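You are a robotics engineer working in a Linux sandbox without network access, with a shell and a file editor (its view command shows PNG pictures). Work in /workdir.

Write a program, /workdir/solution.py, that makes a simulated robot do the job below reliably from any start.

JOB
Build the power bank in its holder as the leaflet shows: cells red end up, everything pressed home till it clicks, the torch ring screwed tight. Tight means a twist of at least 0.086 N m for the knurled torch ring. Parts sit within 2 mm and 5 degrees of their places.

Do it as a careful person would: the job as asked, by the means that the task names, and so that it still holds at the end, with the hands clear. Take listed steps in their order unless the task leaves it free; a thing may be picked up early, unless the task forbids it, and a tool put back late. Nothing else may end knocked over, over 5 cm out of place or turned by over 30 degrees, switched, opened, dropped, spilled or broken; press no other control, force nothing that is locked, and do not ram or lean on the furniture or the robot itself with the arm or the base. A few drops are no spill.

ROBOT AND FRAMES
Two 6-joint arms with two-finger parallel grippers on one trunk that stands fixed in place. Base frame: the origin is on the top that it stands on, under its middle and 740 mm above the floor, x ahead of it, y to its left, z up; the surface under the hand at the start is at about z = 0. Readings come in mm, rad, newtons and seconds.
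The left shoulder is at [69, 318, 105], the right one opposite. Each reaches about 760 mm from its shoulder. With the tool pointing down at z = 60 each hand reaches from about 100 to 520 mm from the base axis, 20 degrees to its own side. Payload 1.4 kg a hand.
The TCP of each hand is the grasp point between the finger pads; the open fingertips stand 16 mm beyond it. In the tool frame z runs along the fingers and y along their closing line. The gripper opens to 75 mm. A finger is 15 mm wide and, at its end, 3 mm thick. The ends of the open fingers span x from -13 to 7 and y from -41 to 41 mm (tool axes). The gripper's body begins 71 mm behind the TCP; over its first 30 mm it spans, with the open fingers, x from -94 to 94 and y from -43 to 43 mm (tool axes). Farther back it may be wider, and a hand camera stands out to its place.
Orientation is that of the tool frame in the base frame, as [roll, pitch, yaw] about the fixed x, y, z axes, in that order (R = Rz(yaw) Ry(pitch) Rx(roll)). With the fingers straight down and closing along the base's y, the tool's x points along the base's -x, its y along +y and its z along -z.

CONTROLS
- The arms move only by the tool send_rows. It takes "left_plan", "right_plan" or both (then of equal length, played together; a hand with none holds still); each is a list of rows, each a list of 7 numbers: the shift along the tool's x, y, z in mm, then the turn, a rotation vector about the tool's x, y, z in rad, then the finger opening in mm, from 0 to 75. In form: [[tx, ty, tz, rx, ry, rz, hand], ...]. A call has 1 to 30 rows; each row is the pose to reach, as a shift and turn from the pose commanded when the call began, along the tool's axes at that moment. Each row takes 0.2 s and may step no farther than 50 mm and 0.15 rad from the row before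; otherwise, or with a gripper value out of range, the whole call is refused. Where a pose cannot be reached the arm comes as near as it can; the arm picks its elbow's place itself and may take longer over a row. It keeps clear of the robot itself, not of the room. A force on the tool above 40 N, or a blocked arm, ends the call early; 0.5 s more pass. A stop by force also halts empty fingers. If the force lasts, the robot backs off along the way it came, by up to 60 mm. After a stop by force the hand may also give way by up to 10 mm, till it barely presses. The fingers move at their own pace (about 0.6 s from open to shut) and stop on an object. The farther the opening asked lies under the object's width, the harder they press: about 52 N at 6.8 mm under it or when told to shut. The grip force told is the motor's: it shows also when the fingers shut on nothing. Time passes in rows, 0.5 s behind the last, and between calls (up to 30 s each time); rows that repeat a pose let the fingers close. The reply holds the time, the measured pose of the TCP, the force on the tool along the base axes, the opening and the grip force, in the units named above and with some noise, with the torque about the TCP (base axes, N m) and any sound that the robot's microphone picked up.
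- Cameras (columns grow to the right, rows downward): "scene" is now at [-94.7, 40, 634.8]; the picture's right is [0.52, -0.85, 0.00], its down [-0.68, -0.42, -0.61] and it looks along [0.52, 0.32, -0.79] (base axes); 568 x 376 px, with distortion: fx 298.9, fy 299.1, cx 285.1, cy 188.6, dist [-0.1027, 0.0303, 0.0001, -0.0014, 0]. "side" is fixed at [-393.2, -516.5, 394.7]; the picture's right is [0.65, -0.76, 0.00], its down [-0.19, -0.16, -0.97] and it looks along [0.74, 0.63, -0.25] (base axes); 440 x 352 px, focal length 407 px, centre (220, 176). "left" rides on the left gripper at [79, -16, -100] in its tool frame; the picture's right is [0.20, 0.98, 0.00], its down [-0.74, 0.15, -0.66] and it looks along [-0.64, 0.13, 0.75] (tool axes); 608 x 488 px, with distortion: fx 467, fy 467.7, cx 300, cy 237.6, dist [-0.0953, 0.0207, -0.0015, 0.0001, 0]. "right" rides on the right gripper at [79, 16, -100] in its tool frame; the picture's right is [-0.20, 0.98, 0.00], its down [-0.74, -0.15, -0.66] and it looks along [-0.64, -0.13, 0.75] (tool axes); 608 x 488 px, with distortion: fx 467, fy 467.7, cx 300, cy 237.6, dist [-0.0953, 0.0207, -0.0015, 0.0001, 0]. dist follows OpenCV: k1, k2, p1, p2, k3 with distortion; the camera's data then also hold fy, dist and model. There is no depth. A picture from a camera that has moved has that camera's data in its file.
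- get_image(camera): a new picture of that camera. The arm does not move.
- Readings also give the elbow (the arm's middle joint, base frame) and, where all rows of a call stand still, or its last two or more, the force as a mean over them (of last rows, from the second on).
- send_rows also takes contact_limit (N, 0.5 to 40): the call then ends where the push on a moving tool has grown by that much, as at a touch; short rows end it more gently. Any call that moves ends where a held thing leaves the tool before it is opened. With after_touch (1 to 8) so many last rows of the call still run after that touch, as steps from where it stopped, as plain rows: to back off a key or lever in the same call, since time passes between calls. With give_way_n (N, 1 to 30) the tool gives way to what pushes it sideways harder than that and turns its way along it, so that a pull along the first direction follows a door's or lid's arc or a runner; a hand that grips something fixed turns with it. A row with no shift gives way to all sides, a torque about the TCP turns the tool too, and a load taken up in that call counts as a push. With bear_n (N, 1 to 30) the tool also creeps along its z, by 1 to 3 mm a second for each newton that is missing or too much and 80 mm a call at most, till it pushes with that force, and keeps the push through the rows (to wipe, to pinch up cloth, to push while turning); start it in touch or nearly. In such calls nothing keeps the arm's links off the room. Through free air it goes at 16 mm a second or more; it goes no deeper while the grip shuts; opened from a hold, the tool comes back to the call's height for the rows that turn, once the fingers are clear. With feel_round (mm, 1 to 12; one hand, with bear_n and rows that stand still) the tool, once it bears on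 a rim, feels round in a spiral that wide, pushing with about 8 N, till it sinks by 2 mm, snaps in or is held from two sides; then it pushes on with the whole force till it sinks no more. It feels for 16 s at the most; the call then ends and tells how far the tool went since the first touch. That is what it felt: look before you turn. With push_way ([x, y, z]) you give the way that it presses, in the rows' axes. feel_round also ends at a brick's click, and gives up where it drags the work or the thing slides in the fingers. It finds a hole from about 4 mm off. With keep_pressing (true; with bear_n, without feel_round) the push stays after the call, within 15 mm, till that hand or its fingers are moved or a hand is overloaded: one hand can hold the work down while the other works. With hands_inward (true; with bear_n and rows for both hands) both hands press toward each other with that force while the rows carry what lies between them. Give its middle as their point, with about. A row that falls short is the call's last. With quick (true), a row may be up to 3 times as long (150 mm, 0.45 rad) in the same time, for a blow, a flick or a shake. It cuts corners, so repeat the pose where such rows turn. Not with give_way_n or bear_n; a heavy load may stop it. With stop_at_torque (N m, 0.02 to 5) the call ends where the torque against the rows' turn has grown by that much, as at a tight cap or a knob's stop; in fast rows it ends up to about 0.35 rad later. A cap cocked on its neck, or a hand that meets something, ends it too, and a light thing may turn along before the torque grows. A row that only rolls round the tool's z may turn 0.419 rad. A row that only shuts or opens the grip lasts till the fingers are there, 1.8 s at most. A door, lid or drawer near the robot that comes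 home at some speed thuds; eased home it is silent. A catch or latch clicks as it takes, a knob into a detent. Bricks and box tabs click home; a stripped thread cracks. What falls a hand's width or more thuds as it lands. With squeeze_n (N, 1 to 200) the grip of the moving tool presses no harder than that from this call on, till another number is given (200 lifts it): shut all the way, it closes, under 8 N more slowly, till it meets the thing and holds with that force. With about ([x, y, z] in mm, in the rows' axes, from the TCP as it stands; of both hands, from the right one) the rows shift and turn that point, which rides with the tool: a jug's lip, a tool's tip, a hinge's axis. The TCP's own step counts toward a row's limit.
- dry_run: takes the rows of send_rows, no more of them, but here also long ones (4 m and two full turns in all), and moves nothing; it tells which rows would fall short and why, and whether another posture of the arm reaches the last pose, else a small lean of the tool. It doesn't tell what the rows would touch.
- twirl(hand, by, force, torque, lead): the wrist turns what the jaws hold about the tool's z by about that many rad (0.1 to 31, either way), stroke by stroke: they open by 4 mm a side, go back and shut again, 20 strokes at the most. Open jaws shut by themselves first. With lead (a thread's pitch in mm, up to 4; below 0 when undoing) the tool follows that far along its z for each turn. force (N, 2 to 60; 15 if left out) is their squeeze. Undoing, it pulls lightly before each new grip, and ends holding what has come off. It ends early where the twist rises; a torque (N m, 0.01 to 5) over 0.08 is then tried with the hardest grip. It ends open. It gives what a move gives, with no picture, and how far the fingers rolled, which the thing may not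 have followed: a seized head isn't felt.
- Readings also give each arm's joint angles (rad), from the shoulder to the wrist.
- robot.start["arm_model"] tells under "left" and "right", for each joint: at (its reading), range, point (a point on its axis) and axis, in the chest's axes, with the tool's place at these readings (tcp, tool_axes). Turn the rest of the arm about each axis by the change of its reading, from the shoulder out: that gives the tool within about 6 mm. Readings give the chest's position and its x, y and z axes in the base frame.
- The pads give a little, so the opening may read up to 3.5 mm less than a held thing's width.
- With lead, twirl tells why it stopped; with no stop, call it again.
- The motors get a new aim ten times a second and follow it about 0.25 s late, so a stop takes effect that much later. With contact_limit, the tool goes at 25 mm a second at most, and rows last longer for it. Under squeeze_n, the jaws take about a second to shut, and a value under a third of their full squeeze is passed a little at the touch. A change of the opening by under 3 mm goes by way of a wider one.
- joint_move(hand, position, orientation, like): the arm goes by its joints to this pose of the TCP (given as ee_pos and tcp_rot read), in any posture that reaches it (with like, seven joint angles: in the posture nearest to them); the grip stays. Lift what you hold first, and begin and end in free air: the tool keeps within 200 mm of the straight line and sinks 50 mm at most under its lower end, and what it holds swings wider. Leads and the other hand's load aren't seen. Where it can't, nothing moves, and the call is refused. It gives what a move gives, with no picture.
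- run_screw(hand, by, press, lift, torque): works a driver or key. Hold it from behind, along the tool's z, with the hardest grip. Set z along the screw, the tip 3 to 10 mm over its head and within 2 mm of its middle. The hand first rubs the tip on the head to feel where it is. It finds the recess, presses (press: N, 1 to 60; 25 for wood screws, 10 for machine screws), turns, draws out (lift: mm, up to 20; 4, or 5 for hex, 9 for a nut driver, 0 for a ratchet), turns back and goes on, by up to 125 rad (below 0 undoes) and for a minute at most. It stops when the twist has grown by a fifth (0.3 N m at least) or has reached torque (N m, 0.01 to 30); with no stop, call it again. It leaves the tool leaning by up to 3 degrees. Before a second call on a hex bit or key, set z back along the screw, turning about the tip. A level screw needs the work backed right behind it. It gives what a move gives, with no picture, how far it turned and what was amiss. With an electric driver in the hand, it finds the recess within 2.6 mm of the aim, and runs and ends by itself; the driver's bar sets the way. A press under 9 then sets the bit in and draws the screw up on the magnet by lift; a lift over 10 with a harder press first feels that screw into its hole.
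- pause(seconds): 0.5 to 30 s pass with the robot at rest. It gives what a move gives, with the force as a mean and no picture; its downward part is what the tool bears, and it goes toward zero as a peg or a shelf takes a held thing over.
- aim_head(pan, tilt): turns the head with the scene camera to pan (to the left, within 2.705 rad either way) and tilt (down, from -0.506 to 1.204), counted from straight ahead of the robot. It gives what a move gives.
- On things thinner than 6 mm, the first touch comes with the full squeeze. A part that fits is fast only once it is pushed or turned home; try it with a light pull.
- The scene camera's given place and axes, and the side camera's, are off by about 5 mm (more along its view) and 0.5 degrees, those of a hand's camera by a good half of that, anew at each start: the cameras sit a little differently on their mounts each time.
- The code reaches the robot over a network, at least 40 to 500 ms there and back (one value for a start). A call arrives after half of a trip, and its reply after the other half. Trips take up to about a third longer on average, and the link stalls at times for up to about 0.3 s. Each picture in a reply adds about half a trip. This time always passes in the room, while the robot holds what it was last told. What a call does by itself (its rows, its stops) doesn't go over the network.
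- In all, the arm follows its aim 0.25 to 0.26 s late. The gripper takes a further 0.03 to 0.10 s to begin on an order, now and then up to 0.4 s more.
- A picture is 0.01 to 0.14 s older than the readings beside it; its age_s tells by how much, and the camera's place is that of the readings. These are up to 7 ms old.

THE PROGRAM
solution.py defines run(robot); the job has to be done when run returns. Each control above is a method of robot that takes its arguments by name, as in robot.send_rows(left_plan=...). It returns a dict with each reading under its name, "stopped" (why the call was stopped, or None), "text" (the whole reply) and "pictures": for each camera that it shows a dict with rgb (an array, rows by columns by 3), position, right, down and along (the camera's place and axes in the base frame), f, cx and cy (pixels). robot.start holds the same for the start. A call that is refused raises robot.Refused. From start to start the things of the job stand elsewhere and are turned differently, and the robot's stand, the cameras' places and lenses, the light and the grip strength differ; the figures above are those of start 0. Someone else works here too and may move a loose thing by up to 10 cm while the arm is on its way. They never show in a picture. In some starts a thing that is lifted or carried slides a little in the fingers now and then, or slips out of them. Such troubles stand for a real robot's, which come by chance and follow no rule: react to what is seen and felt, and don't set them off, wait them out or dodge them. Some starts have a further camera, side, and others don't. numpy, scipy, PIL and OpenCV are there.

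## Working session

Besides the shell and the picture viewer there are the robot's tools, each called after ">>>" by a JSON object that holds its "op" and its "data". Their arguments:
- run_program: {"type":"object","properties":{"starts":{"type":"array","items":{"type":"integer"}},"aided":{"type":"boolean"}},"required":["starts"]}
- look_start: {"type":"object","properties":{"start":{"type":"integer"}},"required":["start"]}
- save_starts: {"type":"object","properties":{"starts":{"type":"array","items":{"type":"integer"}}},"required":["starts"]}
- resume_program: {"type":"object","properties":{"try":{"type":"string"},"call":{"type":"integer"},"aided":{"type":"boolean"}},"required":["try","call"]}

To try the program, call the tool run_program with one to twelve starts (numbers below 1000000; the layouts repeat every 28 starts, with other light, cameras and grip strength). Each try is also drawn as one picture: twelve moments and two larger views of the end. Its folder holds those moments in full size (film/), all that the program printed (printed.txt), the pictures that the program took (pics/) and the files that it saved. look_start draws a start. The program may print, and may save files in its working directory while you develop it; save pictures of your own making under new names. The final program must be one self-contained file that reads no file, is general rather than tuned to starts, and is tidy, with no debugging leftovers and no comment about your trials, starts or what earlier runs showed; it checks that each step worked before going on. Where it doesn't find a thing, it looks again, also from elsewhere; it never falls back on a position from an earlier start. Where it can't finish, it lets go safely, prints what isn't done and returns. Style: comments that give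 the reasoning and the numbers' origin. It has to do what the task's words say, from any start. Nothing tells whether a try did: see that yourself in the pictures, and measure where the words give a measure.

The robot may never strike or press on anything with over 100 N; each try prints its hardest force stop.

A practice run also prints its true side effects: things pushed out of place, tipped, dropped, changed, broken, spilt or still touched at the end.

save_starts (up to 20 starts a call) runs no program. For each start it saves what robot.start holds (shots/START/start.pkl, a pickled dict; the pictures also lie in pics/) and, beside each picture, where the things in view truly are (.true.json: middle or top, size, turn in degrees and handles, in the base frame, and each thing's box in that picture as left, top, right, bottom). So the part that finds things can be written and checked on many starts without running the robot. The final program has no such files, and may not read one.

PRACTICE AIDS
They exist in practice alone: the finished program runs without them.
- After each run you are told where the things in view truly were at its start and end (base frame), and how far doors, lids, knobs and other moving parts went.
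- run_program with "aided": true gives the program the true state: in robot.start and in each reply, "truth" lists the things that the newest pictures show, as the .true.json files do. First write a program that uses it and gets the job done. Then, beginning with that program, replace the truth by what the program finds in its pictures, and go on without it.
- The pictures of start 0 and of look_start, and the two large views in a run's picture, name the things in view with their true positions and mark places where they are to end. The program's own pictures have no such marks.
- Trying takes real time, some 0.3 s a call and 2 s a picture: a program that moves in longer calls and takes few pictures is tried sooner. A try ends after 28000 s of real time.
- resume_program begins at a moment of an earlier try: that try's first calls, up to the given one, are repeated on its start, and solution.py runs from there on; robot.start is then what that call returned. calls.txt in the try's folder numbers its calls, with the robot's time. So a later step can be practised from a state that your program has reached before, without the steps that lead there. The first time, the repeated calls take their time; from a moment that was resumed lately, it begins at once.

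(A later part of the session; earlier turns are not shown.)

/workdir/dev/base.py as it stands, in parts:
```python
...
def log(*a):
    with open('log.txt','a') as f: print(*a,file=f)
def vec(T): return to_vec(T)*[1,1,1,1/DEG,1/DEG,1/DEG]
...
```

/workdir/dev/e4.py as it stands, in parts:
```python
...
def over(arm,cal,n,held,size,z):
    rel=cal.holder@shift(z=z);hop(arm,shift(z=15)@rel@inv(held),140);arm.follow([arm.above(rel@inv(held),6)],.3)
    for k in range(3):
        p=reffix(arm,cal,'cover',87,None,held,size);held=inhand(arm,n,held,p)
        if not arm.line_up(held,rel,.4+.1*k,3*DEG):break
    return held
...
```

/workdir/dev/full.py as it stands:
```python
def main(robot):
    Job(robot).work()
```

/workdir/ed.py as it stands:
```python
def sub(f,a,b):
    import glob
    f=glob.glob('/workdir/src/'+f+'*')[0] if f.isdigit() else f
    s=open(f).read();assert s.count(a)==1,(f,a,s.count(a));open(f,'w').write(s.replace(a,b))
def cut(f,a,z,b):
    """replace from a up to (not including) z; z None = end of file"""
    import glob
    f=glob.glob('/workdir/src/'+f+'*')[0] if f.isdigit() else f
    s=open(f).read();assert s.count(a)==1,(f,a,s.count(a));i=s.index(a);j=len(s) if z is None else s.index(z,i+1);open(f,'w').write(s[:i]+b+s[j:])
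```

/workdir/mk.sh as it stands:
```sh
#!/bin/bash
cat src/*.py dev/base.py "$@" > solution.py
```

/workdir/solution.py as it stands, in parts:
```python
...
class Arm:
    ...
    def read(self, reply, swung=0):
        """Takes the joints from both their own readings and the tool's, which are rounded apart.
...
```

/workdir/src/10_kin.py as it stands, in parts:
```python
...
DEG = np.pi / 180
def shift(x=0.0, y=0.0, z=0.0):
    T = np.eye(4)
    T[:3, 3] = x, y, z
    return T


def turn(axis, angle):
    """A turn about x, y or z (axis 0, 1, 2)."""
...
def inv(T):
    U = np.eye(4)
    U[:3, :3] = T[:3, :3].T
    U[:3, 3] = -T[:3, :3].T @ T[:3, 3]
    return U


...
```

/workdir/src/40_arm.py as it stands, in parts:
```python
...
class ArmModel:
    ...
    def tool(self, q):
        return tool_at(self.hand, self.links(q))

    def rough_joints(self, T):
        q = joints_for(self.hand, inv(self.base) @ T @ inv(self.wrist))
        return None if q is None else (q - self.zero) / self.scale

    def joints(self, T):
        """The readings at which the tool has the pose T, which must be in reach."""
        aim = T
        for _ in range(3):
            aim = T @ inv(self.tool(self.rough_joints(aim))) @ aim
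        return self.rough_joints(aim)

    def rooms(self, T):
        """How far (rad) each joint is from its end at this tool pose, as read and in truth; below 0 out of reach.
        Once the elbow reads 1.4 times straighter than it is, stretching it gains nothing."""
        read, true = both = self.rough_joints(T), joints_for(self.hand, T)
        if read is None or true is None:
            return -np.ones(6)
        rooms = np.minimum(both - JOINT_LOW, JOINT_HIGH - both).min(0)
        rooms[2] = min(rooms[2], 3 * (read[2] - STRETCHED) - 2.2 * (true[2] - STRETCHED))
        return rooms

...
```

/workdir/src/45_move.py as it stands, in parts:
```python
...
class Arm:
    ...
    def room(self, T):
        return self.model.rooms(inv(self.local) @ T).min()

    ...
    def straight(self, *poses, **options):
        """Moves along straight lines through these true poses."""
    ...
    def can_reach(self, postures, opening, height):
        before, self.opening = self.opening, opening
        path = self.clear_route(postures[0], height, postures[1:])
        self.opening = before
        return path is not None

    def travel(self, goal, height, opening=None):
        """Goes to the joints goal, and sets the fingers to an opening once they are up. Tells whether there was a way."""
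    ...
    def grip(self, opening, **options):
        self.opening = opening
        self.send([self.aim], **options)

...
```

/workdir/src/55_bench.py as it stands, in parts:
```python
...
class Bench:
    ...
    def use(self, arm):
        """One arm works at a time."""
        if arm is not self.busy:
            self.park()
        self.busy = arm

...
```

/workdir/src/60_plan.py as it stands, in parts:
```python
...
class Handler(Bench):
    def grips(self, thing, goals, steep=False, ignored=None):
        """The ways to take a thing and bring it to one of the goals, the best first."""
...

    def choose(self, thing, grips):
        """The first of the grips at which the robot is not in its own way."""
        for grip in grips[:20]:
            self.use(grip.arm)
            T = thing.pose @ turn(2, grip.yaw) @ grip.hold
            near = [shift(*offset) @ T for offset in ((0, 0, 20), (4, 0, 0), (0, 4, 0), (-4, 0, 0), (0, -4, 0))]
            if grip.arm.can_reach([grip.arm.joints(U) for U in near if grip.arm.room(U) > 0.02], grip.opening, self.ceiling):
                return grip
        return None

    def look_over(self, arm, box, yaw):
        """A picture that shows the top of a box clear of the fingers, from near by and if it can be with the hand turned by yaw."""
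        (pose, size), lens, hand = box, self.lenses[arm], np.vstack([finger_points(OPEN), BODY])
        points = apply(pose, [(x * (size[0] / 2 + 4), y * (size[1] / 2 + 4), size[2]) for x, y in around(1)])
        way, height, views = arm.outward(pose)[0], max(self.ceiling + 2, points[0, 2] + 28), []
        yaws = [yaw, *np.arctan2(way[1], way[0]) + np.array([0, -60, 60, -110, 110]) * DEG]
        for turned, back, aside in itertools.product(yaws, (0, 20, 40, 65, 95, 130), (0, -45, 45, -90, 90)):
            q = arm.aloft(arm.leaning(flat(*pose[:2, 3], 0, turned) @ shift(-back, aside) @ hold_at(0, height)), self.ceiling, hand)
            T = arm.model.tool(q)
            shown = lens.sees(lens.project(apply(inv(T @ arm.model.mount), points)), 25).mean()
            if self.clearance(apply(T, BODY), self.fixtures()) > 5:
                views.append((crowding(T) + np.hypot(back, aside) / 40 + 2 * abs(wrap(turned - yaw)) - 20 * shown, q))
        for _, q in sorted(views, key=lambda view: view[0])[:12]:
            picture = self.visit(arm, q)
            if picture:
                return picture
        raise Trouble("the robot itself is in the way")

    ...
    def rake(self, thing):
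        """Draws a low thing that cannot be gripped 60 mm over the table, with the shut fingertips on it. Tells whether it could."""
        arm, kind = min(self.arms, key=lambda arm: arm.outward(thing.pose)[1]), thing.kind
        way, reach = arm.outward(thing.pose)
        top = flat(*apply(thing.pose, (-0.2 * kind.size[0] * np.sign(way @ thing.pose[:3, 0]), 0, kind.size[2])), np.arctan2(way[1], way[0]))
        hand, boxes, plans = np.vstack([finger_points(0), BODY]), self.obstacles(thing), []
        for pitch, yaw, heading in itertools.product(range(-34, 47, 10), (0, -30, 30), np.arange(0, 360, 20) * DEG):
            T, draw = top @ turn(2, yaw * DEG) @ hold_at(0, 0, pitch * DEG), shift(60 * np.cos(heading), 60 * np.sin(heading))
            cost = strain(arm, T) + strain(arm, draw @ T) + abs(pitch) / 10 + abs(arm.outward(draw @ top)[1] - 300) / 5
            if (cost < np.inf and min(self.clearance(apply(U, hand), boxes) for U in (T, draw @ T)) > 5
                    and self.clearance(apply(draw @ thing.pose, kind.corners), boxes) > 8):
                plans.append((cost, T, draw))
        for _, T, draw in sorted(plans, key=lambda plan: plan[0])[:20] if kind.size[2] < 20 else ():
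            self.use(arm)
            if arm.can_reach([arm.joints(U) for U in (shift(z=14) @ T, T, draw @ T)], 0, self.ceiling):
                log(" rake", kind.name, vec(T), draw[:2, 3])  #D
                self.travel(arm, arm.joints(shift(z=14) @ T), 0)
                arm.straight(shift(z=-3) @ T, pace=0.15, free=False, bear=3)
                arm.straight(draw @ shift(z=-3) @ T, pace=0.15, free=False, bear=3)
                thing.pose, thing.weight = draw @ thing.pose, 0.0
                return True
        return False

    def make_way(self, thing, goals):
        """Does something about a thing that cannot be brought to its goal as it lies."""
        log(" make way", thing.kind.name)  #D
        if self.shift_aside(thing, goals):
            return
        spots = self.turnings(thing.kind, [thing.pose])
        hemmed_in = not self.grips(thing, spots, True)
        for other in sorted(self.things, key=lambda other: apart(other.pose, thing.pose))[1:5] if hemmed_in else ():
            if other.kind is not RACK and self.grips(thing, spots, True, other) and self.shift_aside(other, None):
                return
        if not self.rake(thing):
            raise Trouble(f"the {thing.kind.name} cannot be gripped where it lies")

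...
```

```bash
cd /workdir && python3 - <<'E'
from ed import *
cut('40','    def joints(self, T):','    def rooms(self, T):','''    def joints(self, T):
        """The readings at which the tool has the pose T, which must be in reach."""
        aim, q = T, self.rough_joints(T)
        for _ in range(3):
            aim = T @ inv(self.tool(q)) @ aim
            better = self.rough_joints(aim)
            if better is None:
                break
            q = better
        return q

''')
cut('60','    def choose(self, thing, grips):','    def look_over(','''    def allowed(self, plans):
        """Of plans (anything, an arm, its tool poses and its opening) the first in which the robot is not in its own way.
        One that is much like a refused one is passed over."""
        refused = []
        for plan, arm, poses, opening in plans:
            postures = [arm.joints(T) for T in poses if arm.room(T) > 0.02]
            if len(refused) < 30 and not any(abs(postures[0] - q).max() < 6 * DEG for q in refused):
                self.use(arm)
                if arm.can_reach(postures, opening, self.ceiling):
                    return plan
                refused.append(postures[0])
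        return None

    def choose(self, thing, grips):
        """The first of the grips that the robot allows, with 4 mm to spare all round."""
        near = [shift(*offset) @ thing.pose for offset in ((0, 0, 20), (4, 0, 0), (0, 4, 0), (-4, 0, 0), (0, -4, 0))]
        return self.allowed((grip, grip.arm, [T @ turn(2, grip.yaw) @ grip.hold for T in near], grip.opening) for grip in grips)

''')
cut('60','''        for _, T, draw in sorted(plans, key=lambda plan: plan[0])[:20]''','    def make_way','''        plans.sort(key=lambda plan: plan[0])
        plan = self.allowed(((T, draw), arm, (shift(z=14) @ T, T, draw @ T), 0) for _, T, draw in plans if kind.size[2] < 20)
        if plan:
            T, draw = plan
            log(" rake", kind.name, vec(T), draw[:2, 3])  #D
            self.travel(arm, arm.joints(shift(z=14) @ T), 0)
            arm.straight(shift(z=-3) @ T, pace=0.15, free=False, bear=3)
            arm.straight(draw @ shift(z=-3) @ T, pace=0.15, free=False, bear=3)
            thing.pose, thing.weight = draw @ thing.pose, 0.0
        return bool(plan)

''')
sub('60','''        hemmed_in = not self.grips(thing, spots, True)''','''        hemmed_in = not self.choose(thing, self.grips(thing, spots, True))''')
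sub('60','''self.grips(thing, spots, True, other) and self.shift_aside''','''self.choose(thing, self.grips(thing, spots, True, other)) and self.shift_aside''')
E
time python3 t16.py v/things_02*.pkl runs/02[5689]*/things.pkl runs/023_start27/things.pkl 2>&1 | cut -c1-400
```

```text
/things_020_start1 [317. -62.] 10 blu:6r/p20 gre:2r cel:1r cel:1r cel:1r cel:1r cel:1r cel:2r cel:1r cel:1r cel:3r/p0 cel:4r/p0 ora:1r red:7l/p20 boa:2r sle:7r/p21 cov:6r/p10 ref:2r tor:1r
 rake grey cell spacer [ 140.81  523.82   29.2    54.21 -167.64    1.89] [-56.38 -20.52]
things_020_start24 [323. 436.] 15 blu:1l GRE(161,525;6) spots 20 NONE rake True cel:0l cel:0l cel:0l cel:0l cel:0l cel:0l cel:0l cel:1l cel:3l/p20 cel:4l/p0 ora:0l red:3l/p20 boa:0l sle:2l COV(617,91;123) spots 20 6l/p38 ref:5l/p0 tor:2l/p-10
things_021_start30 [311. 329.] 14 blu:0l gre:0l cel:0l cel:0l cel:0l cel:0l cel:0l cel:0l cel:0l cel:1l cel:1l cel:3l/p0 ora:13l/p-10 red:0l boa:0l SLE(589,42;177) spots 20 6l/p38 cov:1l ref:1l tor:1l
things_021_start33 [302. 427.] 9 blu:2l gre:0l cel:0l cel:0l cel:0l cel:0l cel:0l cel:0l cel:0l cel:1l cel:1l cel:9l/p-10 ora:0l red:3l/p20 BOA(518,715;110) spots 20 12l/p0 sle:3l/p20 cov:1l ref:1l tor:2l/p-10
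things_021_start44 [221. 334.] 14 blu:2l/p0 gre:2l cel:0l cel:0l cel:0l cel:1l cel:1l cel:1l cel:1l cel:2l cel:4l/p10 cel:7l/p-10 ora:1l red:2l BOA(453,667;137) spots 20 9l/p0 SLE(543,11;98) spots 20 12l/p0 cov:2l ref:2l tor:2l
things_021_start55 [ 320. -113.] 11 blu:6r/p10 gre:1r cel:1r cel:1r cel:0r cel:0r cel:0r cel:1r cel:0r cel:0r cel:0r cel:0r ora:1r red:9l/p20 boa:1r sle:3r/p20 cov:3r/p0 ref:8r/p-10 tor:1r
/025_start0/things [317. 330.] 10 blu:0l gre:12l/p-10 cel:0l cel:0l cel:0l cel:0l cel:0l cel:0l cel:0l cel:0l cel:0l cel:1l ora:0l red:2l boa:0l sle:2l/p0 cov:2l REF(557,163;0) spots 5 4l/p30 tor:1l
/025_start3/things [334. 332.] 14 BLU(378,535;93) spots 20 NONE rake False gre:0l cel:0l cel:0l cel:0l cel:0l cel:0l cel:0l cel:0l cel:0l cel:0l cel:0l ora:0l red:2l boa:3l/p-10 sle:2l cov:1l ref:1l tor:5l/p-10
/025_start4/things [326. 330.] 16 blu:0l gre:0l cel:0l cel:0l cel:0l cel:0l cel:0l cel:0l cel:0l cel:0l cel:1l cel:1l ora:0l red:2l boa:0l SLE(597,-16;100) spots 20 12l/p0 cov:3l/p-10 ref:1l tor:1l
/026_start0/things [317. 330.] 11 blu:1l gre:12l/p-10 cel:0l cel:0l cel:0l cel:0l cel:0l cel:0l cel:0l cel:0l cel:0l cel:1l ora:0l red:2l boa:0l sle:2l/p0 cov:2l REF(558,164;-0) spots 5 4l/p30 tor:1l
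/026_start3/things [334. 332.] 10 blu:0l gre:0l cel:0l cel:0l cel:0l cel:0l cel:0l cel:0l cel:0l cel:0l cel:0l cel:0l ora:0l red:2l boa:3l/p-10 sle:5l/p20 cov:1l ref:1l tor:3l/p-10
/026_start8/things [319. 326.] 13 blu:0l gre:1l cel:0l cel:0l cel:0l cel:0l cel:0l cel:0l cel:0l cel:0l cel:0l cel:3l/p20 ora:0l red:1l boa:0l SLE(557,12;60) spots 20 10l/p0 cov:1l ref:1l tor:3l/p-10
028_start29/things [316. -62.] 12 blu:10r/p20 gre:2r cel:1r cel:1r cel:1r cel:1r cel:1r cel:2r cel:1r cel:1r cel:2r/p0 cel:4r/p0 ora:1r red:11l/p20 boa:2r sle:8r/p21 cov:8r/p10 ref:2r tor:1r
/028_start3/things [334. 332.] 9 blu:0l gre:0l cel:0l cel:0l cel:0l cel:0l cel:0l cel:0l cel:0l cel:0l cel:0l cel:0l ora:0l red:2l boa:3l/p-10 sle:5l/p20 cov:1l ref:1l tor:3l/p-10
028_start33/things [301. 426.] 9 blu:2l gre:0l cel:0l cel:0l cel:0l cel:0l cel:0l cel:0l cel:0l cel:1l cel:1l cel:7l/p-10 ora:0l red:6l/p20 BOA(515,715;111) spots 20 12l/p0 sle:3l/p20 cov:1l ref:1l tor:2l/p-10
029_start29/things [316. -62.] 14 blu:6r/p20 gre:2r cel:1r cel:1r cel:1r cel:1r cel:1r cel:2r cel:1r cel:1r cel:1r cel:2r/p0 ora:1r red:7l/p20 boa:2r sle:8r/p21 cov:6r/p10 ref:2r tor:1r
029_start35/things [288. 326.] 10 blu:0l gre:0l cel:0l cel:0l cel:0l cel:0l cel:0l cel:0l cel:0l cel:0l cel:1l cel:5l/p-10 ora:2l red:1l boa:4l/p0 sle:2l/p0 cov:1l ref:1l tor:1l
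029_start38/things [316. 336.] 16 blu:0l gre:1l cel:0l cel:0l cel:0l cel:0l cel:0l cel:0l cel:0l cel:0l cel:1l cel:1l ora:1l red:2l boa:0l SLE(595,27;123) spots 20 7l/p46 cov:6l/p10 ref:9l/p0 tor:2l/p10
023_start27/things [ 319. -112.] 13 blu:4r/p10 gre:1r cel:1r cel:1r cel:0r cel:0r cel:0r cel:1r cel:1r cel:0r cel:0r cel:0r ora:2r/p0 red:8l/p20 boa:1r sle:3r/p20 cov:3r/p0 ref:8r/p-10 tor:1r
real	3m51.321s
user	3m49.333s
sys	0m0.105s
```

```bash
cd /workdir && ./mk.sh dev/full.py && python3 -c "import ast;ast.parse(open('solution.py').read())"
```

```text
(no output)
```

>>> {"op": "run_program", "data": {"starts": [35,38,24], "aided": true}}

```text
start 35: the program ran to its end; ended at 1775 s after 1036 calls; force stops 0; side effects: none; picture: runs/030_start35/film.png
truly, at the start (base frame, mm): blue contact plate middle [353.0, 572.0, 13.0], turned -83.0 degrees; red contact plate middle [426.0, 579.0, 13.0], turned -87.0 degrees; torch reflector middle [376.0, -37.0, 5.0], turned 169.0 degrees; grey cell spacer middle [145.0, 509.0, 5.0], turned 16.0 degrees; lithium cell middle [162.0, 218.0, 37.0], turned -65.0 degrees; lithium cell middle [179.0, 182.0, 37.0], turned -18.0 degrees; lithium cell middle [196.0, 146.0, 37.0], turned 29.0 degrees; lithium cell middle [212.0, 109.0, 37.0], turned 76.0 degrees; lithium cell middle [227.0, 12.0, 33.0], turned 163.0 degrees; lithium cell middle [330.0, 195.0, 37.0], turned 4.0 degrees; lithium cell middle [400.0, 257.0, 33.0], turned 110.0 degrees; lithium cell middle [330.0, 115.0, 37.0], turned 98.0 degrees; lithium cell middle [330.0, 75.0, 37.0], turned 145.0 degrees; lithium cell middle [330.0, 35.0, 37.0], turned -168.0 degrees; orange cell spacer middle [407.0, 149.0, 8.0], turned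 -90.0 degrees; power bank board middle [384.0, 377.0, 7.0], turned -90.0 degrees
truly, at the end (base frame, mm): blue contact plate middle [315.0, 330.0, 12.0], turned -90.0 degrees; red contact plate middle [315.0, 330.0, 81.0], turned -90.0 degrees; torch reflector middle [315.0, 329.0, 103.0], turned -177.0 degrees; grey cell spacer middle [315.0, 330.0, 18.0], turned 90.0 degrees; lithium cell middle [304.0, 288.0, 45.0], turned 128.0 degrees; lithium cell middle [305.0, 372.0, 45.0], turned -169.0 degrees; lithium cell middle [326.0, 288.0, 45.0], turned 163.0 degrees; lithium cell middle [326.0, 309.0, 45.0], turned -135.0 degrees; lithium cell middle [305.0, 330.0, 45.0], turned -32.0 degrees; lithium cell middle [325.0, 350.0, 45.0], turned 123.0 degrees; lithium cell middle [326.0, 372.0, 45.0], turned -101.0 degrees; lithium cell middle [326.0, 330.0, 45.0], turned -113.0 degrees; lithium cell middle [304.0, 350.0, 45.0], turned -20.0 degrees; lithium cell middle [305.0, 309.0, 45.0], turned 72.0 degrees; orange cell spacer middle [315.0, 330.0, 78.0], turned 90.0 degrees; power bank board middle [315.0, 330.0, 90.0], turned -90.0 degrees
Stopped, as no reflector was found. Not done: reflector, torch ring

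start 38: the program ran to its end; ended at 2227 s after 1152 calls; force stops 0; side effects: pb cell8 on the floor; picture: runs/030_start38/film.png
truly, at the start (base frame, mm): blue contact plate middle [329.0, 591.0, 13.0], turned -91.0 degrees; red contact plate middle [403.0, 587.0, 13.0], turned -95.0 degrees; torch reflector middle [110.0, 202.0, 5.0], turned -51.0 degrees; grey cell spacer middle [210.0, 280.0, 5.0], turned 105.0 degrees; lithium cell middle [255.0, 146.0, 37.0], turned -88.0 degrees; lithium cell middle [256.0, 106.0, 37.0], turned -41.0 degrees; lithium cell middle [257.0, 66.0, 37.0], turned 6.0 degrees; lithium cell middle [162.0, 58.0, 33.0], turned -177.0 degrees; lithium cell middle [177.0, 99.0, 33.0], turned 98.0 degrees; lithium cell middle [307.0, 217.0, 33.0], turned -58.0 degrees; lithium cell middle [414.0, 106.0, 33.0], turned -98.0 degrees; lithium cell middle [319.0, 84.0, 37.0], turned 101.0 degrees; lithium cell middle [321.0, 44.0, 37.0], turned 148.0 degrees; lithium cell middle [323.0, 4.0, 37.0], turned -165.0 degrees; orange cell spacer middle [431.0, 10.0, 8.0], turned 41.0 degrees; power bank board middle [188.0, 563.0, 7.0], turned -101.0 degrees
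truly, at the end (base frame, mm): blue contact plate middle [315.0, 330.0, 12.0], turned -90.0 degrees; red contact plate middle [403.0, 587.0, 13.0], turned -95.0 degrees; torch reflector middle [110.0, 202.0, 5.0], turned -51.0 degrees; grey cell spacer middle [315.0, 330.0, 18.0], turned -90.0 degrees; lithium cell middle [326.0, 352.0, 45.0], turned 62.0 degrees; lithium cell middle [325.0, 333.0, 46.0], turned 108.0 degrees; lithium cell middle [327.0, 292.0, 47.0], turned 144.0 degrees; lithium cell middle [305.0, 351.0, 45.0], turned -11.0 degrees; lithium cell middle [305.0, 372.0, 45.0], turned -97.0 degrees; lithium cell middle [325.0, 373.0, 45.0], turned 47.0 degrees; lithium cell middle [306.0, 328.0, 46.0], turned -81.0 degrees; lithium cell middle [324.0, 313.0, 46.0], turned -79.0 degrees; lithium cell middle [-125.0, 395.0, -731.0], turned 153.0 degrees; lithium cell middle [307.0, 306.0, 49.0], turned -134.0 degrees; orange cell spacer middle [431.0, 10.0, 8.0], turned 41.0 degrees; power bank board middle [188.0, 563.0, 7.0], turned -101.0 degrees
Stopped, as no cell was found. Not done: cell, orange cell spacer, red contact plate, board, sleeve, cover, reflector, torch ring

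start 24: the program ran to its end; ended at 1768 s after 922 calls; force stops 0; side effects: none; picture: runs/030_start24/film.png
truly, at the start (base frame, mm): blue contact plate middle [370.0, 596.0, 13.0], turned -90.0 degrees; red contact plate middle [444.0, 594.0, 13.0], turned -94.0 degrees; torch reflector middle [167.0, 348.0, 5.0], turned -124.0 degrees; grey cell spacer middle [154.0, 518.0, 5.0], turned 5.0 degrees; lithium cell middle [244.0, 415.0, 37.0], turned -86.0 degrees; lithium cell middle [246.0, 375.0, 37.0], turned -39.0 degrees; lithium cell middle [249.0, 335.0, 37.0], turned 8.0 degrees; lithium cell middle [251.0, 295.0, 37.0], turned 55.0 degrees; lithium cell middle [126.0, 207.0, 33.0], turned 120.0 degrees; lithium cell middle [449.0, 442.0, 33.0], turned -141.0 degrees; lithium cell middle [537.0, 240.0, 33.0], turned 28.0 degrees; lithium cell middle [324.0, 203.0, 37.0], turned 101.0 degrees; lithium cell middle [326.0, 163.0, 37.0], turned 148.0 degrees; lithium cell middle [328.0, 123.0, 37.0], turned -165.0 degrees; orange cell spacer middle [415.0, 310.0, 8.0], turned -78.0 degrees; power bank board middle [190.0, 532.0, 15.0], turned -45.0 degrees
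truly, at the end (base frame, mm): blue contact plate middle [314.0, 430.0, 12.0], turned -90.0 degrees; red contact plate middle [444.0, 594.0, 13.0], turned -94.0 degrees; torch reflector middle [167.0, 348.0, 5.0], turned -124.0 degrees; grey cell spacer middle [315.0, 430.0, 18.0], turned 90.0 degrees; lithium cell middle [325.0, 388.0, 45.0], turned 138.0 degrees; lithium cell middle [325.0, 408.0, 45.0], turned 140.0 degrees; lithium cell middle [327.0, 430.0, 46.0], turned -158.0 degrees; lithium cell middle [249.0, 318.0, 26.0], turned 5.0 degrees; lithium cell middle [304.0, 430.0, 45.0], turned 45.0 degrees; lithium cell middle [327.0, 472.0, 46.0], turned -66.0 degrees; lithium cell middle [304.0, 472.0, 45.0], turned 118.0 degrees; lithium cell middle [325.0, 451.0, 45.0], turned -169.0 degrees; lithium cell middle [302.0, 388.0, 46.0], turned 28.0 degrees; lithium cell middle [304.0, 409.0, 45.0], turned -135.0 degrees; orange cell spacer middle [415.0, 310.0, 8.0], turned -78.0 degrees; power bank board middle [265.0, 573.0, 7.0], turned 158.0 degrees
Stopped, as the lying cell could not be picked up. Not done: cell, orange cell spacer, red contact plate, board, sleeve, cover, reflector, torch ring
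```

```bash
cd /workdir; for r in 35 38 24; do echo "--- $r"; grep -E "===|TROUBLE|MISSED|make way|rake|surveyed|^end|thud|errors" runs/030_start$r/log.txt | sed -E 's/=== //; s/ call / #/' | cut -c1-230 | tr '\n' '|'; echo; done
```

```text
--- 35
errors left [ 1.2  0.1 -0.2  0.6 -0.5  0.   0.2 -0.   0.7  1.7 -0.9  0.2  0.5 -0.   0.3 -0.4  0.1  0.1 -0.1  0.  -0.2 -0.2  0.1 -0.2 -1.2  1.3  0.5 -0.2  0.8  0.5] [316.27 330.61   0.     0.     0.    89.28]| surveyed [1, 1, 1, 1, 1, 1, 1, 2, 10, 0, 1, 1]|blue contact plate t 147.3 #86|grey cell spacer t 187.8 #110|cell t 255.4 #148|cell t 293.6 #169|cell t 331.7 #191|cell t 373.1 #214|cell t 415.0 #237|cell t 457.3 #260|cell t 510.9 #289|cell t 556.2 #314|cell t 597.8 #337|cell t 649.9 #364|orange cell spacer t 705.7 #395| MISSED| MISSED|red contact plate t 815.0 #458|board t 850.5 #483|sleeve t 891.0 #513| MISSED| MISSED| MISSED| MISSED| MISSED|cover t 1045.4 #604|reflector t 1085.5 #630| MISSED| MISSED| MISSED|TROUBLE the fingers missed the reflector [('persist', 2015), ('put_in', 1934), ('pick', 1573)]| surveyed [0]| surveyed [0]| surveyed [0]| surveyed [0]| surveyed [0]|TROUBLE no reflector was found [('persist', 2015), ('put_in', 1913), ('fetch', 1741)]| surveyed [0]| surveyed [0]| surveyed [0]| surveyed [0]| surveyed [0]|TROUBLE no reflector was found [('persist', 2015), ('put_in', 1913), ('fetch', 1741)]|end 1036 calls 2639 s, cpu 157|
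--- 38
errors left [-0.1 -0.  -0.1  0.3 -0.2 -0.1 -0.4  0.1 -0.5 -0.1  0.5 -0.8  0.4  0.3  0.5 -0.3  0.1 -0.  -0.1  0.3 -0.2 -0.3 -0.2  0.4 -0.8  0.6  1.2  0.7  0.3  1.1] [314.61 331.02   0.     0.     0.    90.  ]| surveyed [1, 1, 1, 1, 1, 1, 1, 2, 10, 0, 1, 1]|blue contact plate t 144.8 #83|grey cell spacer t 184.3 #106|cell t 230.9 #132|cell t 266.8 #153|cell t 311.9 #177|cell t 352.1 #199|cell t 399.4 #224|cell t 440.1 #247|cell t 485.4 #272|cell t 533.3 #298|TROUBLE the arm was stopped: stopped in row 7 (left hand): the held thing left the tool; the commanded pose is now the measured one [('persist', 2015), ('put_in', 1913), ('fetch', 1744), ('take', 1668), ('pick', 1580), ('follow', |cell t 597.6 #335|cell t 645.8 #363| surveyed [0]| surveyed [0]| surveyed [1]| surveyed [1]| surveyed [0]| surveyed [0]| surveyed [1]| surveyed [1]| surveyed [1]| MISSED| MISSED| MISSED| MISSED| MISSED| MISSED| MISSED| MISSED| MISSED| MISSED| MISSED| MISSED|TROUBLE the cell does not go in [('persist', 2015), ('put_in', 1916), ('set_in', 1897), ('enter', 1837)]| surveyed [0]| surveyed [0]| surveyed [0]| surveyed [0]| make way lying cell| surveyed [0]| surveyed [0]| surveyed [0]| surveyed [0]| surveyed [0]|TROUBLE no lying cell was found [('persist', 2015), ('put_in', 1913), ('fetch', 1739), ('stand_up_cell', 1727), ('fetch', 1741)]| surveyed [0]| surveyed [0]| surveyed [0]| surveyed [0]| surveyed [0]|TROUBLE no cell was found [('persist', 2015), ('put_in', 1913), ('fetch', 1741)]|end 1152 calls 3752 s, cpu 354|
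--- 24
errors left [-0.4 -0.1 -0.  -0.5 -0.2 -0.1 -0.3 -0.1 -0.2 -0.6  1.3  0.3 -0.6  0.1  0.4 -0.3  0.1 -0.3  0.1 -0.1 -0.3 -0.1 -0.4 -0.2 -2.3 -0.5 -1.5  0.3 -0.2 -0.1] [315.07 430.5    0.     0.     0.    90.07]| surveyed [1, 1, 1, 1, 1, 1, 1, 2, 10, 0, 1, 1]|blue contact plate t 144.8 #91|grey cell spacer t 180.1 #115| make way grey cell spacer|TROUBLE the arm was stopped: stopped in row 8 (left hand): the held thing left the tool; the commanded pose is now the measured one [('persist', 2015), ('put_in', 1913), ('fetch', 1748), ('make_way', 1716), ('shift_aside', 1682), |cell t 249.1 #162|cell t 282.5 #184|cell t 327.0 #210|cell t 370.4 #236|TROUBLE the arm was stopped: stopped in row 7 (left hand): the held thing left the tool; the commanded pose is now the measured one [('persist', 2015), ('put_in', 1913), ('fetch', 1744), ('take', 1668), ('pick', 1580), ('follow', |cell t 419.3 #271|cell t 454.3 #294|cell t 502.2 #322|cell t 543.7 #350|cell t 588.2 #377|cell t 630.5 #404| surveyed [0]| surveyed [1]| surveyed [1]| surveyed [1]| surveyed [1]| surveyed [1]| surveyed [1]|TROUBLE the lying cell could not be picked up [('persist', 2015), ('put_in', 1913), ('fetch', 1739), ('stand_up_cell', 1727), ('fetch', 1749)]| surveyed [0]| surveyed [1]| surveyed [1]| surveyed [1]| surveyed [1]| surveyed [1]| surveyed [1]|TROUBLE the lying cell could not be picked up [('persist', 2015), ('put_in', 1913), ('fetch', 1739), ('stand_up_cell', 1727), ('fetch', 1749)]| surveyed [0]| surveyed [1]| surveyed [1]| surveyed [1]| surveyed [1]| surveyed [1]| surveyed [1]|TROUBLE the lying cell could not be picked up [('persist', 2015), ('put_in', 1913), ('fetch', 1739), ('stand_up_cell', 1727), ('fetch', 1749)]| surveyed [0]| surveyed [1]| surveyed [1]| surveyed [1]| surveyed [1]| surveyed [1]|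 surveyed [1]|TROUBLE the lying cell could not be picked up [('persist', 2015), ('put_in', 1913), ('fetch', 1739), ('stand_up_cell', 1727), ('fetch', 1749)]| surveyed [0]| surveyed [1]| surveyed [1]| surveyed [1]| surveyed [1]| surveyed [1]| surveyed [1]|TROUBLE the lying cell could not be picked up [('persist', 2015), ('put_in', 1913), ('fetch', 1739), ('stand_up_cell', 1727), ('fetch', 1749)]|end 922 calls 2280 s, cpu 378|
```

View /workdir/runs/030_start38/film.png

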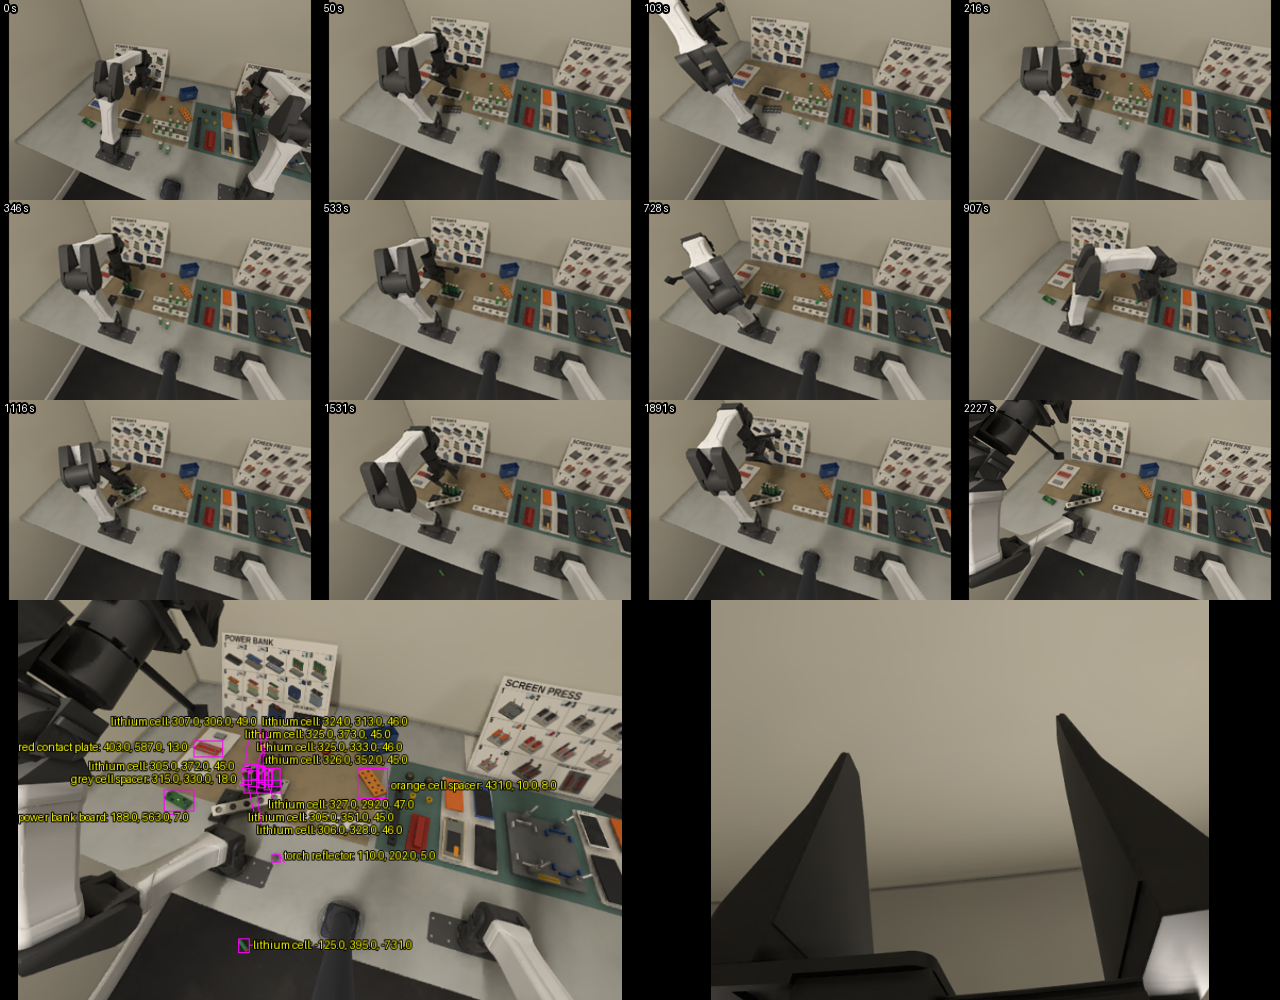

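```bash
cd /workdir && cat sq.sh; awk '/=== cell t 533.3/,/MISSED/' runs/030_start38/log.txt | cut -c1-250 | head -90
```

```text
#!/bin/bash
# sq.sh RUN from-regex to-regex [exclude-regex] [width]
sed -n "/$2/,/$3/p" runs/$1/log.txt | grep -vE "${4:-^$}" | sed -E 's/ +/ /g; s/([0-9]\.[0-9])[0-9]+/\1/g; s/\[ /[/g' | cut -c1-${5:-130}
=== cell t 533.3 call 298
 inspect True [319.52  46.87   5.     1.03  -0.01  -0.  ] moved [-1.8   3.02  1.4 ] things 12
 grip 0.3 left [ 0.   0.  58.5  0.   0.   0. ] 34.0 q [-36.95  22.02  -1.67 -19.45  -0.8   84.49]
 close 1.0 56 [-1.75 -1.74 -0.   -0.86  1.46  0.  ]
 lined 0 [0.14 0.62 0.08]
 at [ 0.54 -0.37 -0.2  -0.06 -0.03  0.08]
   # 310 send_rows {'stopped': 'stopped in row 7 (left hand): the held thing left the tool; the commanded pose is now the measured one', 'stopped in row 7 (left hand)': 'the held thing left the tool; the commanded pose is now the measured one'}
TROUBLE the arm was stopped: stopped in row 7 (left hand): the held thing left the tool; the commanded pose is now the measured one [('persist', 2015), ('put_in', 1913), ('fetch', 1744), ('take', 1668), ('pick', 1580), ('follow', 854), ('send', 813)]
 inspect True [414.15 105.76   1.4   -1.07  -0.16  -0.01] moved [1.65 0.01 0.37] things 12
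 grip 0.4 left [ 0.   0.  58.5  0.   0.   0. ] 34.0 q [-21.21  27.71  -8.61 -19.3   -2.35  98.74]
 close 1.0 56 [-1.12 -0.05 -0.46 -0.11  0.13  0.01]
 lined 0 [ 0.32 -0.14  0.11]
 at [-0.06  0.33 -0.07  0.01  0.04  0.11]
 held 0.91 64 [ 1.7   0.74 -0.57  0.64 -1.27 -0.  ] 16.6
 held 0.87 61 [-0.15 -0.11 -0.04 -0.1   0.15  0.  ] 16.6
 fix 1.0 86 [-0.5  -0.11  0.04 -0.26  0.08 -0.28] sd [0.12 0.05 0.21]
 lined 1 [-0.38  0.08 -0.51]
 entered [-0.14  0.53 -1.84  0.68  0.24  0.5 ] False
 lined 0 [-0.88  1.16 -0.09]
   # 335 send_rows {'heard': 'snap'}
 pressed [-1.13  9.59 84.63] to [-1.69 10.4  77.34] True
=== cell t 597.6 call 335
 inspect True [321.78   3.21   5.76  -0.88   0.05   0.01] moved [ 0.28 -3.02  0.56] things 10
 grip 0.4 left [ 0.   0.  58.5  0.   0.   0. ] 34.0 q [-40.98  24.59  -5.25 -19.7   -2.29 103.58]
 close 1.0 56 [ 0.68  0.4  -0.37  0.11  0.32 -0.  ]
 lined 0 [-0.54 -0.29  0.02]
 at [-0.52 -0.22  0.56  0.22 -0.06  0.03]
 held 0.87 61 [ 0.19  0.69 -0.94  0.57 -0.66 -0.  ] 16.7
 held 0.91 64 [ 0.23 -0.2  -0.02 -0.18 -0.19  0.  ] 16.7
 fix 0.99 84 [-0.51  0.21 -0.12 -0.15  0.14 -0.09] sd [0.13 0.04 0.18]
 lined 4 [-0.51 -0.63 -0.07]
 entered [ 0.24 -0.16 -3.28  0.53 -0.3   0.17] False
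 lined 0 [-0.84  0.44 -0.04]
   # 363 send_rows {'heard': 'snap'}
 pressed [-21.41   9.5   84.18] to [-21.33   9.26  77.46] True
=== cell t 645.8 call 363
 surveyed [0]
 surveyed [0]
 surveyed [1]
 inspect False [332.44  27.03  -1.24   0.25   0.17   0.04] moved [0. 0. 0.] things 9
 surveyed [1]
 inspect False [333.25  26.79  -0.98   0.29   0.21   0.05] moved [0. 0. 0.] things 9
 surveyed [0]
 surveyed [0]
 surveyed [1]
 inspect False [332.97  27.38  -0.86   0.25   0.19   0.02] moved [0. 0. 0.] things 9
 surveyed [1]
 inspect False [334.52  27.35  -1.38   0.33   0.22   0.08] moved [0. 0. 0.] things 9
 surveyed [1]
 inspect True [332.51  31.28   2.9    0.61   0.19   0.01] moved [ 0.03  4.37 -1.07] things 10
 grip 0.4 left [ 0.   0.  58.5  0.   0.   0. ] 34.0 q [-37.39  23.74  -3.55 -19.47  -1.18  99.97]
 close 0.57 32 [ 1.59  0.41 -2.21  0.48 -0.39 -0.03]
 lined 1 [ 0.29 -0.47  0.2 ]
 at [-0.15  0.64  0.81  0.28 -0.4   0.19]
 held 0.66 47 [ 2.67  1.08  3.96  1.16 -5.47  0.01] 16.8
   # 510 send_rows {'heard': 'pop'}
 held 0.78 38 [ 33.56   6.97  16.39   6.49 -37.82   0.03] 16.9
 fix 0.54 70 [ 2.98 -1.18  0.22 -0.04 -0.47  0.23] sd [0.14 0.05 0.24]
 tilted 31.159829072816542 -28.610337016861394
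 held 0.71 35 [ 0.57 -0.47 -1.4  -0.38 -0.64  0.31] 16.9
 fix 0.46 52 [-0.04  0.61 -0.19  0.11 -0.01 -0.03] sd [0.22 0.05 0.24]
 tilted 2.0939683124997175 -9.093273359299772
 held 0.8 36 [-0.18  1.98 -0.15  1.77  0.16 -1.2 ] 16.9
 fix 0.44 50 [-0.81  0.25 -0.13  0.12  0.09 -0.11] sd [0.19 0.05 0.24]
 tilted 1.7447459888165051 -8.916824548428522
 lined 4 [18.61 10.57 -0.22]
 entered [-11.47  20.96   4.31   7.23   2.48   0.29] False
 MISSED
```

```bash
cd /workdir && awk '/=== grey/,/=== cell t 249/' runs/030_start24/log.txt | cut -c1-250 | head -40;  awk '/=== cell t 370.4/,/=== cell t 419/' runs/030_start24/log.txt | cut -c1-250 | head -30; awk '/=== cell t 630.5/,/TROUBLE/' runs/030_start24/log.txt | cut -c1-250 | head -30
```

```text
=== grey cell spacer t 180.1 call 115
 inspect True [153.79 519.29  -0.06  -0.11   0.7    4.87] moved [ 1.87 -2.31 -1.41] things 20
 make way grey cell spacer
 inspect True [189.82 532.49   8.71  -3.95   5.12 135.09] moved [-0.45  0.41  1.49] things 20
 grip 4.0 left [-28.    0.    1.5   0.    0.    0. ] 52.0 q [ 64.7    9.29  27.67 -30.75  -4.88  69.91]
 close 0.69 75 [-0.47 -0.24 -0.64 -0.38 -1.34 -0.46]
 lined 0 [0.33 1.15 0.05]
 at [ 0.54  0.95 -0.18 -0.27  0.16  0.04]
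 held 0.66 53 [ 1.   -0.44  0.4  -1.03 -0.07 -0.34] 35.0
   # 133 send_rows {'stopped': 'stopped in row 8 (left hand): the held thing left the tool; the commanded pose is now the measured one', 'stopped in row 8 (left hand)': 'the held thing left the tool; the commanded pose is now the measured one'}
TROUBLE the arm was stopped: stopped in row 8 (left hand): the held thing left the tool; the commanded pose is now the measured one [('persist', 2015), ('put_in', 1913), ('fetch', 1748), ('make_way', 1716), ('shift_aside', 1682), ('put_down', 1631), 
 inspect True [ 152.46  518.75    0.2     0.04    0.06 -175.93] moved [ 0.8  -1.23  1.54] things 20
 grip 0.2 left [0.  0.  5.7 0.  0.  0. ] 60.0 q [ 56.86   4.09  34.19 -35.77  -1.4  -53.33]
 close 0.76 139 [ 0.02 -0.05  0.18 -0.25  0.48  0.07]
 lined 0 [-0.58  0.17  0.01]
 lined 0 [-1.4  -0.52 -0.12]
 at [-1.39  0.44  0.21 -0.04 -0.22 -0.12]
 held 0.81 130 [-0.63  0.03 -0.13  0.25  0.    0.38] 42.9
 held 0.97 155 [-0.12 -0.02  0.25  0.06 -0.04 -0.05] 42.9
 fix 0.73 32 [-0.3  -0.44  0.21 -0.14 -0.11 -0.22] sd [0.36 0.05 0.17]
 lined 4 [-0.38 -0.15 -0.14]
 entered [-0.35  0.16 -3.61  0.83  0.52  0.17] False
   # 158 send_rows {'heard': 'snap'}
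 pushed 12 [-0.43  0.3   0.32  0.82  0.5   0.17] True
 fix 1.0 160 [-0.15  0.32 -0.14 -0.04  0.03  0.09] sd [0.1  0.04 0.16]
 measure grey cell spacer 0.99 [-0.79 -0.15  0.86 -0.01  0.47 -0.01] [([315.0, 430.0, 18.0], 90.0, 0)]
=== cell t 249.1 call 162
=== cell t 370.4 call 236
 inspect True [251.01 296.19   4.75   0.45   0.46   0.  ] moved [-0.55  1.64  0.63] things 16
 grip 1.1 left [ 0.   0.  58.5  0.   0.   0. ] 34.0 q [-10.45  -7.77  32.65 -21.24  -1.1  -50.01]
 close 1.0 56 [ 0.04 -1.18  0.25 -0.26  0.28 -0.01]
 lined 0 [ 1.32  0.24 -0.1 ]
 at [ 0.49 -1.26  0.29  0.18 -0.   -0.09]
   # 247 send_rows {'stopped': 'stopped in row 7 (left hand): the held thing left the tool; the commanded pose is now the measured one', 'stopped in row 7 (left hand)': 'the held thing left the tool; the commanded pose is now the measured one'}
TROUBLE the arm was stopped: stopped in row 7 (left hand): the held thing left the tool; the commanded pose is now the measured one [('persist', 2015), ('put_in', 1913), ('fetch', 1744), ('take', 1668), ('pick', 1580), ('follow', 854), ('send', 813)]
 inspect True [446.98 441.37   0.48  -0.3    0.62  -0.02] moved [-3.78  3.37 -2.77] things 16
 grip 1.4 left [  0.     0.    59.28   0.   -10.     0.  ] 34.0 q [ 19.92  35.81 -22.21 -20.17  -2.33  -5.43]
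 close 1.0 56 [ 0.93 -0.48 -0.13  0.01 -0.08  0.01]
 lined 0 [ 0.72 -0.23 -0.17]
 lined 0 [-0.09 -0.85 -0.15]
 at [-0.18  0.78  0.54 -0.03  0.07 -0.14]
 held 0.9 64 [ 1.34  0.95 -1.23  0.73 -0.64  0.12] 16.8
 held 0.77 55 [-0.24 -0.19 -0.33 -0.2   0.46 -0.03] 16.8
 fix 1.0 102 [-0.72  0.39  0.25 -0.05  0.06 -0.4 ] sd [0.14 0.08 0.23]
 lined 2 [ 0.06 -0.24 -0.66]
 entered [ 0.19  0.25 -2.    0.1   0.9   0.68] False
   # 270 send_rows {'heard': 'snap'}
 pushed 16 [ 0.2  -0.13 -0.88 -0.08  0.8   0.54] True
=== cell t 419.3 call 271
=== cell t 630.5 call 404
 inspect False [251.71 294.     4.     0.     0.   -59.82] moved [0. 0. 0.] things 9
 surveyed [0]
 inspect False [248.28 310.65   0.02  -0.14   0.14  94.85] moved [0. 0. 0.] things 10
 surveyed [1]
 inspect False [245.35 316.57   0.03  -0.29   0.24  95.2 ] moved [0. 0. 0.] things 9
 surveyed [1]
 inspect False [245.02 315.68   0.02  -0.07   0.03  94.79] moved [0. 0. 0.] things 9
 surveyed [1]
 inspect False [248.68 315.04   0.01  -0.16   0.12  94.22] moved [0. 0. 0.] things 9
 surveyed [1]
 inspect False [244.9  316.75   0.02  -0.06   0.04  95.04] moved [0. 0. 0.] things 9
 surveyed [1]
 inspect False [245.57 315.79   0.04  -0.94   0.79  95.33] moved [0. 0. 0.] things 10
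 surveyed [1]
 inspect False [248.98 315.84   0.02  -0.16   0.12  94.35] moved [0. 0. 0.] things 10
TROUBLE the lying cell could not be picked up [('persist', 2015), ('put_in', 1913), ('fetch', 1739), ('stand_up_cell', 1727), ('fetch', 1749)]
```

```bash
cd /workdir && awk '/=== cover/,/TROUBLE/' runs/030_start35/log.txt | cut -c1-250 | head -90; cat show.py
```

```text
=== cover t 1045.4 call 604
 inspect True [484.07 356.98  -1.26   0.77  -0.63 126.22] moved [-1.86  4.02 -3.36] things 5
 grip 0.8 left [0. 0. 6. 0. 0. 0.] 69.0 q [  2.13  35.17  -9.38 -34.01   1.65 -56.89]
 close 0.91 106 [ 1.04  0.61 -0.68 -0.34 -0.41  0.08]
 lined 0 [ 0.75 -0.06 -0.02]
 at [ 0.45 -0.6  -0.24 -0.24  0.06 -0.02]
 held 0.95 95 [ 1.08 -0.11  0.32 -0.32  0.28 -0.4 ] 51.7
 held 0.92 92 [ 0.12  0.02 -0.11  0.21  0.05  0.04] 51.7
 fix 0.76 41 [-0.88  0.88  0.04  0.38  0.31 -0.11] sd [0.17 0.16 0.31]
 held 0.9 89 [-0.14 -0.07  0.12 -0.2  -0.06  0.01] 51.7
 fix 1.0 11 [ 0.09 -0.98  0.36 -0.17 -0.01  0.  ] sd [0.68 0.1  0.48]
 lined 1 [-0.21 -0.33  0.13]
   # 625 send_rows {'heard': 'snap'}
 entered [ 0.19 -0.04 -3.77  0.15 -0.29  0.  ] True
   # 626 send_rows {'heard': 'snap'}
 pushed 16 [ 0.09 -0.36 -1.2   0.27 -0.28  0.06] True
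 fix 0.7 62 [-0.52 -0.39 -0.46  0.13  0.17  0.04] sd [0.12 0.07 0.36]
 measure cover 0.89 [-0.82  0.25  0.43 -0.65  0.2  -0.29] []
=== reflector t 1085.5 call 630
 inspect True [371.48 -39.41   0.31  -0.26  -0.09  -0.  ] moved [ 0.79 -0.6  -0.5 ] things 4
 grip 1.4 left [  0.     0.     5.28   0.   -10.     0.  ] 36.0 q [-51.05  39.65 -18.25 -40.56   2.34   5.22]
 close 0.81 52 [-0.21  2.77  1.93  0.02  0.87 -0.04]
 table -10 0.5049174480413292 2.735444063482152
 lined 1 [ 0.62 -0.66  0.08]
 lined 0 [ 0.92 -0.56  0.11]
 lined 1 [0.21 0.31 0.11]
 at [ 1.68 -0.14  2.2   0.13  0.35  0.04]
 held 0.86 31 [ 0.59  0.   -0.   -0.    0.02  0.  ] 17.8
 held 0.89 32 [-0.01  0.03 -0.   -0.01  0.01 -0.  ] 17.8
 fix 0.77 98 [ 0.48 -1.17 -0.14 -0.64 -0.29 -0.03] sd [0.16 0.19 0.09]
 held 0.89 32 [ 0.    0.04 -0.   -0.01  0.01 -0.  ] 17.8
 fix 0.78 98 [ 0.48  0.32 -0.15 -0.02 -0.01  0.17] sd [0.13 0.15 0.08]
 lined 1 [ 0.23 -0.11 -0.04]
 entered [-0.66 -0.26 -0.36 -0.51  0.75  0.19] False
 MISSED
 held 0.83 30 [-0.01 -0.03 -0.   -0.    0.   -0.  ] 17.8
 fix 0.8 102 [-0.76 -0.05  0.2  -0.1   0.12 -0.17] sd [0.11 0.14 0.08]
 lined 3 [ 0.11  0.05 -0.21]
 entered [-0.46 -0.46 -0.23 -0.51  1.13  0.2 ] False
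 MISSED
 held 0.89 32 [-0.   -0.02 -0.   -0.    0.   -0.  ] 17.8
 fix 0.8 98 [ 0.09 -0.35 -0.12 -0.05 -0.03 -0.07] sd [0.11 0.14 0.08]
 lined 2 [-0.3   0.3  -0.13]
 entered [ 0.19  0.17 -1.75 -0.3   0.61  0.22] False
 MISSED
 held 0.89 32 [ 0.02  0.01 -0.   -0.    0.01 -0.  ] 17.8
 fix 0.78 98 [ 0.16 -0.23  0.11 -0.01  0.01  0.12] sd [0.11 0.14 0.08]
 lined 4 [-0.43  0.1  -0.13]
 entered [ 1.07  0.45 -2.45 -0.29  0.81  0.26] False
 fix 0.74 98 [ 0.2  -1.18 -0.11 -0.25 -0.07 -0.25] sd [0.12 0.14 0.12]
 measure reflector 0.66 [ 2.16  0.63 -2.41 -0.07 -0.05 -0.  ] [([315.0, 330.0, 103.0], -177.0, 0)]
 lined 0 [-0.88  0.56 -0.3 ]
 pressed [ -0.48  -0.42 107.61] to [ -0.27  -0.38 107.94] False
 lined 0 [-0.08  0.21 -0.02]
 pressed [ -0.33   0.23 107.53] to [ -0.1    0.42 108.04] False
 fix 0.74 100 [-0.02 -1.05  0.48 -0.22  0.06 -0.31] sd [0.11 0.13 0.12]
 measure reflector 0.66 [-0.11 -0.59  1.86 -1.77 -5.74  0.02] [([315.0, 329.0, 103.0], -177.0, 0)]
 grip 1.4 left [  0.     0.     5.28   0.   -10.     0.  ] 36.0 q [  9.79 -14.2   25.17 -30.28 -10.92 -40.4 ]
 close 0.95 61 [ 2.37  0.22 -3.05  1.19  4.37  0.01]
 lined 0 [-0.2   0.81  0.09]
 lined 0 [-0.06  0.93  0.07]
 at [-0.41 -0.67  0.56  0.26 -0.1   0.01]
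TROUBLE the fingers missed the reflector [('persist', 2015), ('put_in', 1934), ('pick', 1573)]
from off import *
import sys
run=sys.argv[1];V=getlog(run)[1];size=int(sys.argv[3]) if len(sys.argv)>3 else 500
s=sys.argv[2]
if s.startswith('#'):
    a,b=(list(map(int,s[1:].split('-')))*2)[:2];sel=[i for i,v in enumerate(V) if a<=v['n']<=b]
else: sel=eval(s)
crop=len(sys.argv)>4 and 'c' in sys.argv[4];plain=len(sys.argv)>4 and 'p' in sys.argv[4]
ims=[];lab=[];seen=set()
for i in sel:
    v=V[i]
    if plain and v['n'] in seen: continue
    seen.add(v['n']);p=topic(v);lab.append(f"{i%len(V)} {v['tag']} #{v['n']}")
    K={k.name:k for k in KINDS}
    if 'fit' in v and not plain:
        if v['tag']=='fix':
            b=Bench.__new__(Bench);b.built=[Thing(K[n],T) for n,T in v['built']];sh=b.work_edges
        else: sh=holder_edges if v['tag']=='holder' else K[v['tag']].edges
        ims.append(draw(p,sh,v['fit'],None,size=size,crop=crop))
    else: ims.append(cv2.resize(p.rgb[::-1,::-1,::-1],None,fx=size/608,fy=size/608))
mont(ims,'v/a.png',min(int(sys.argv[5]) if len(sys.argv)>5 else 3,len(ims)),1,lab)
```

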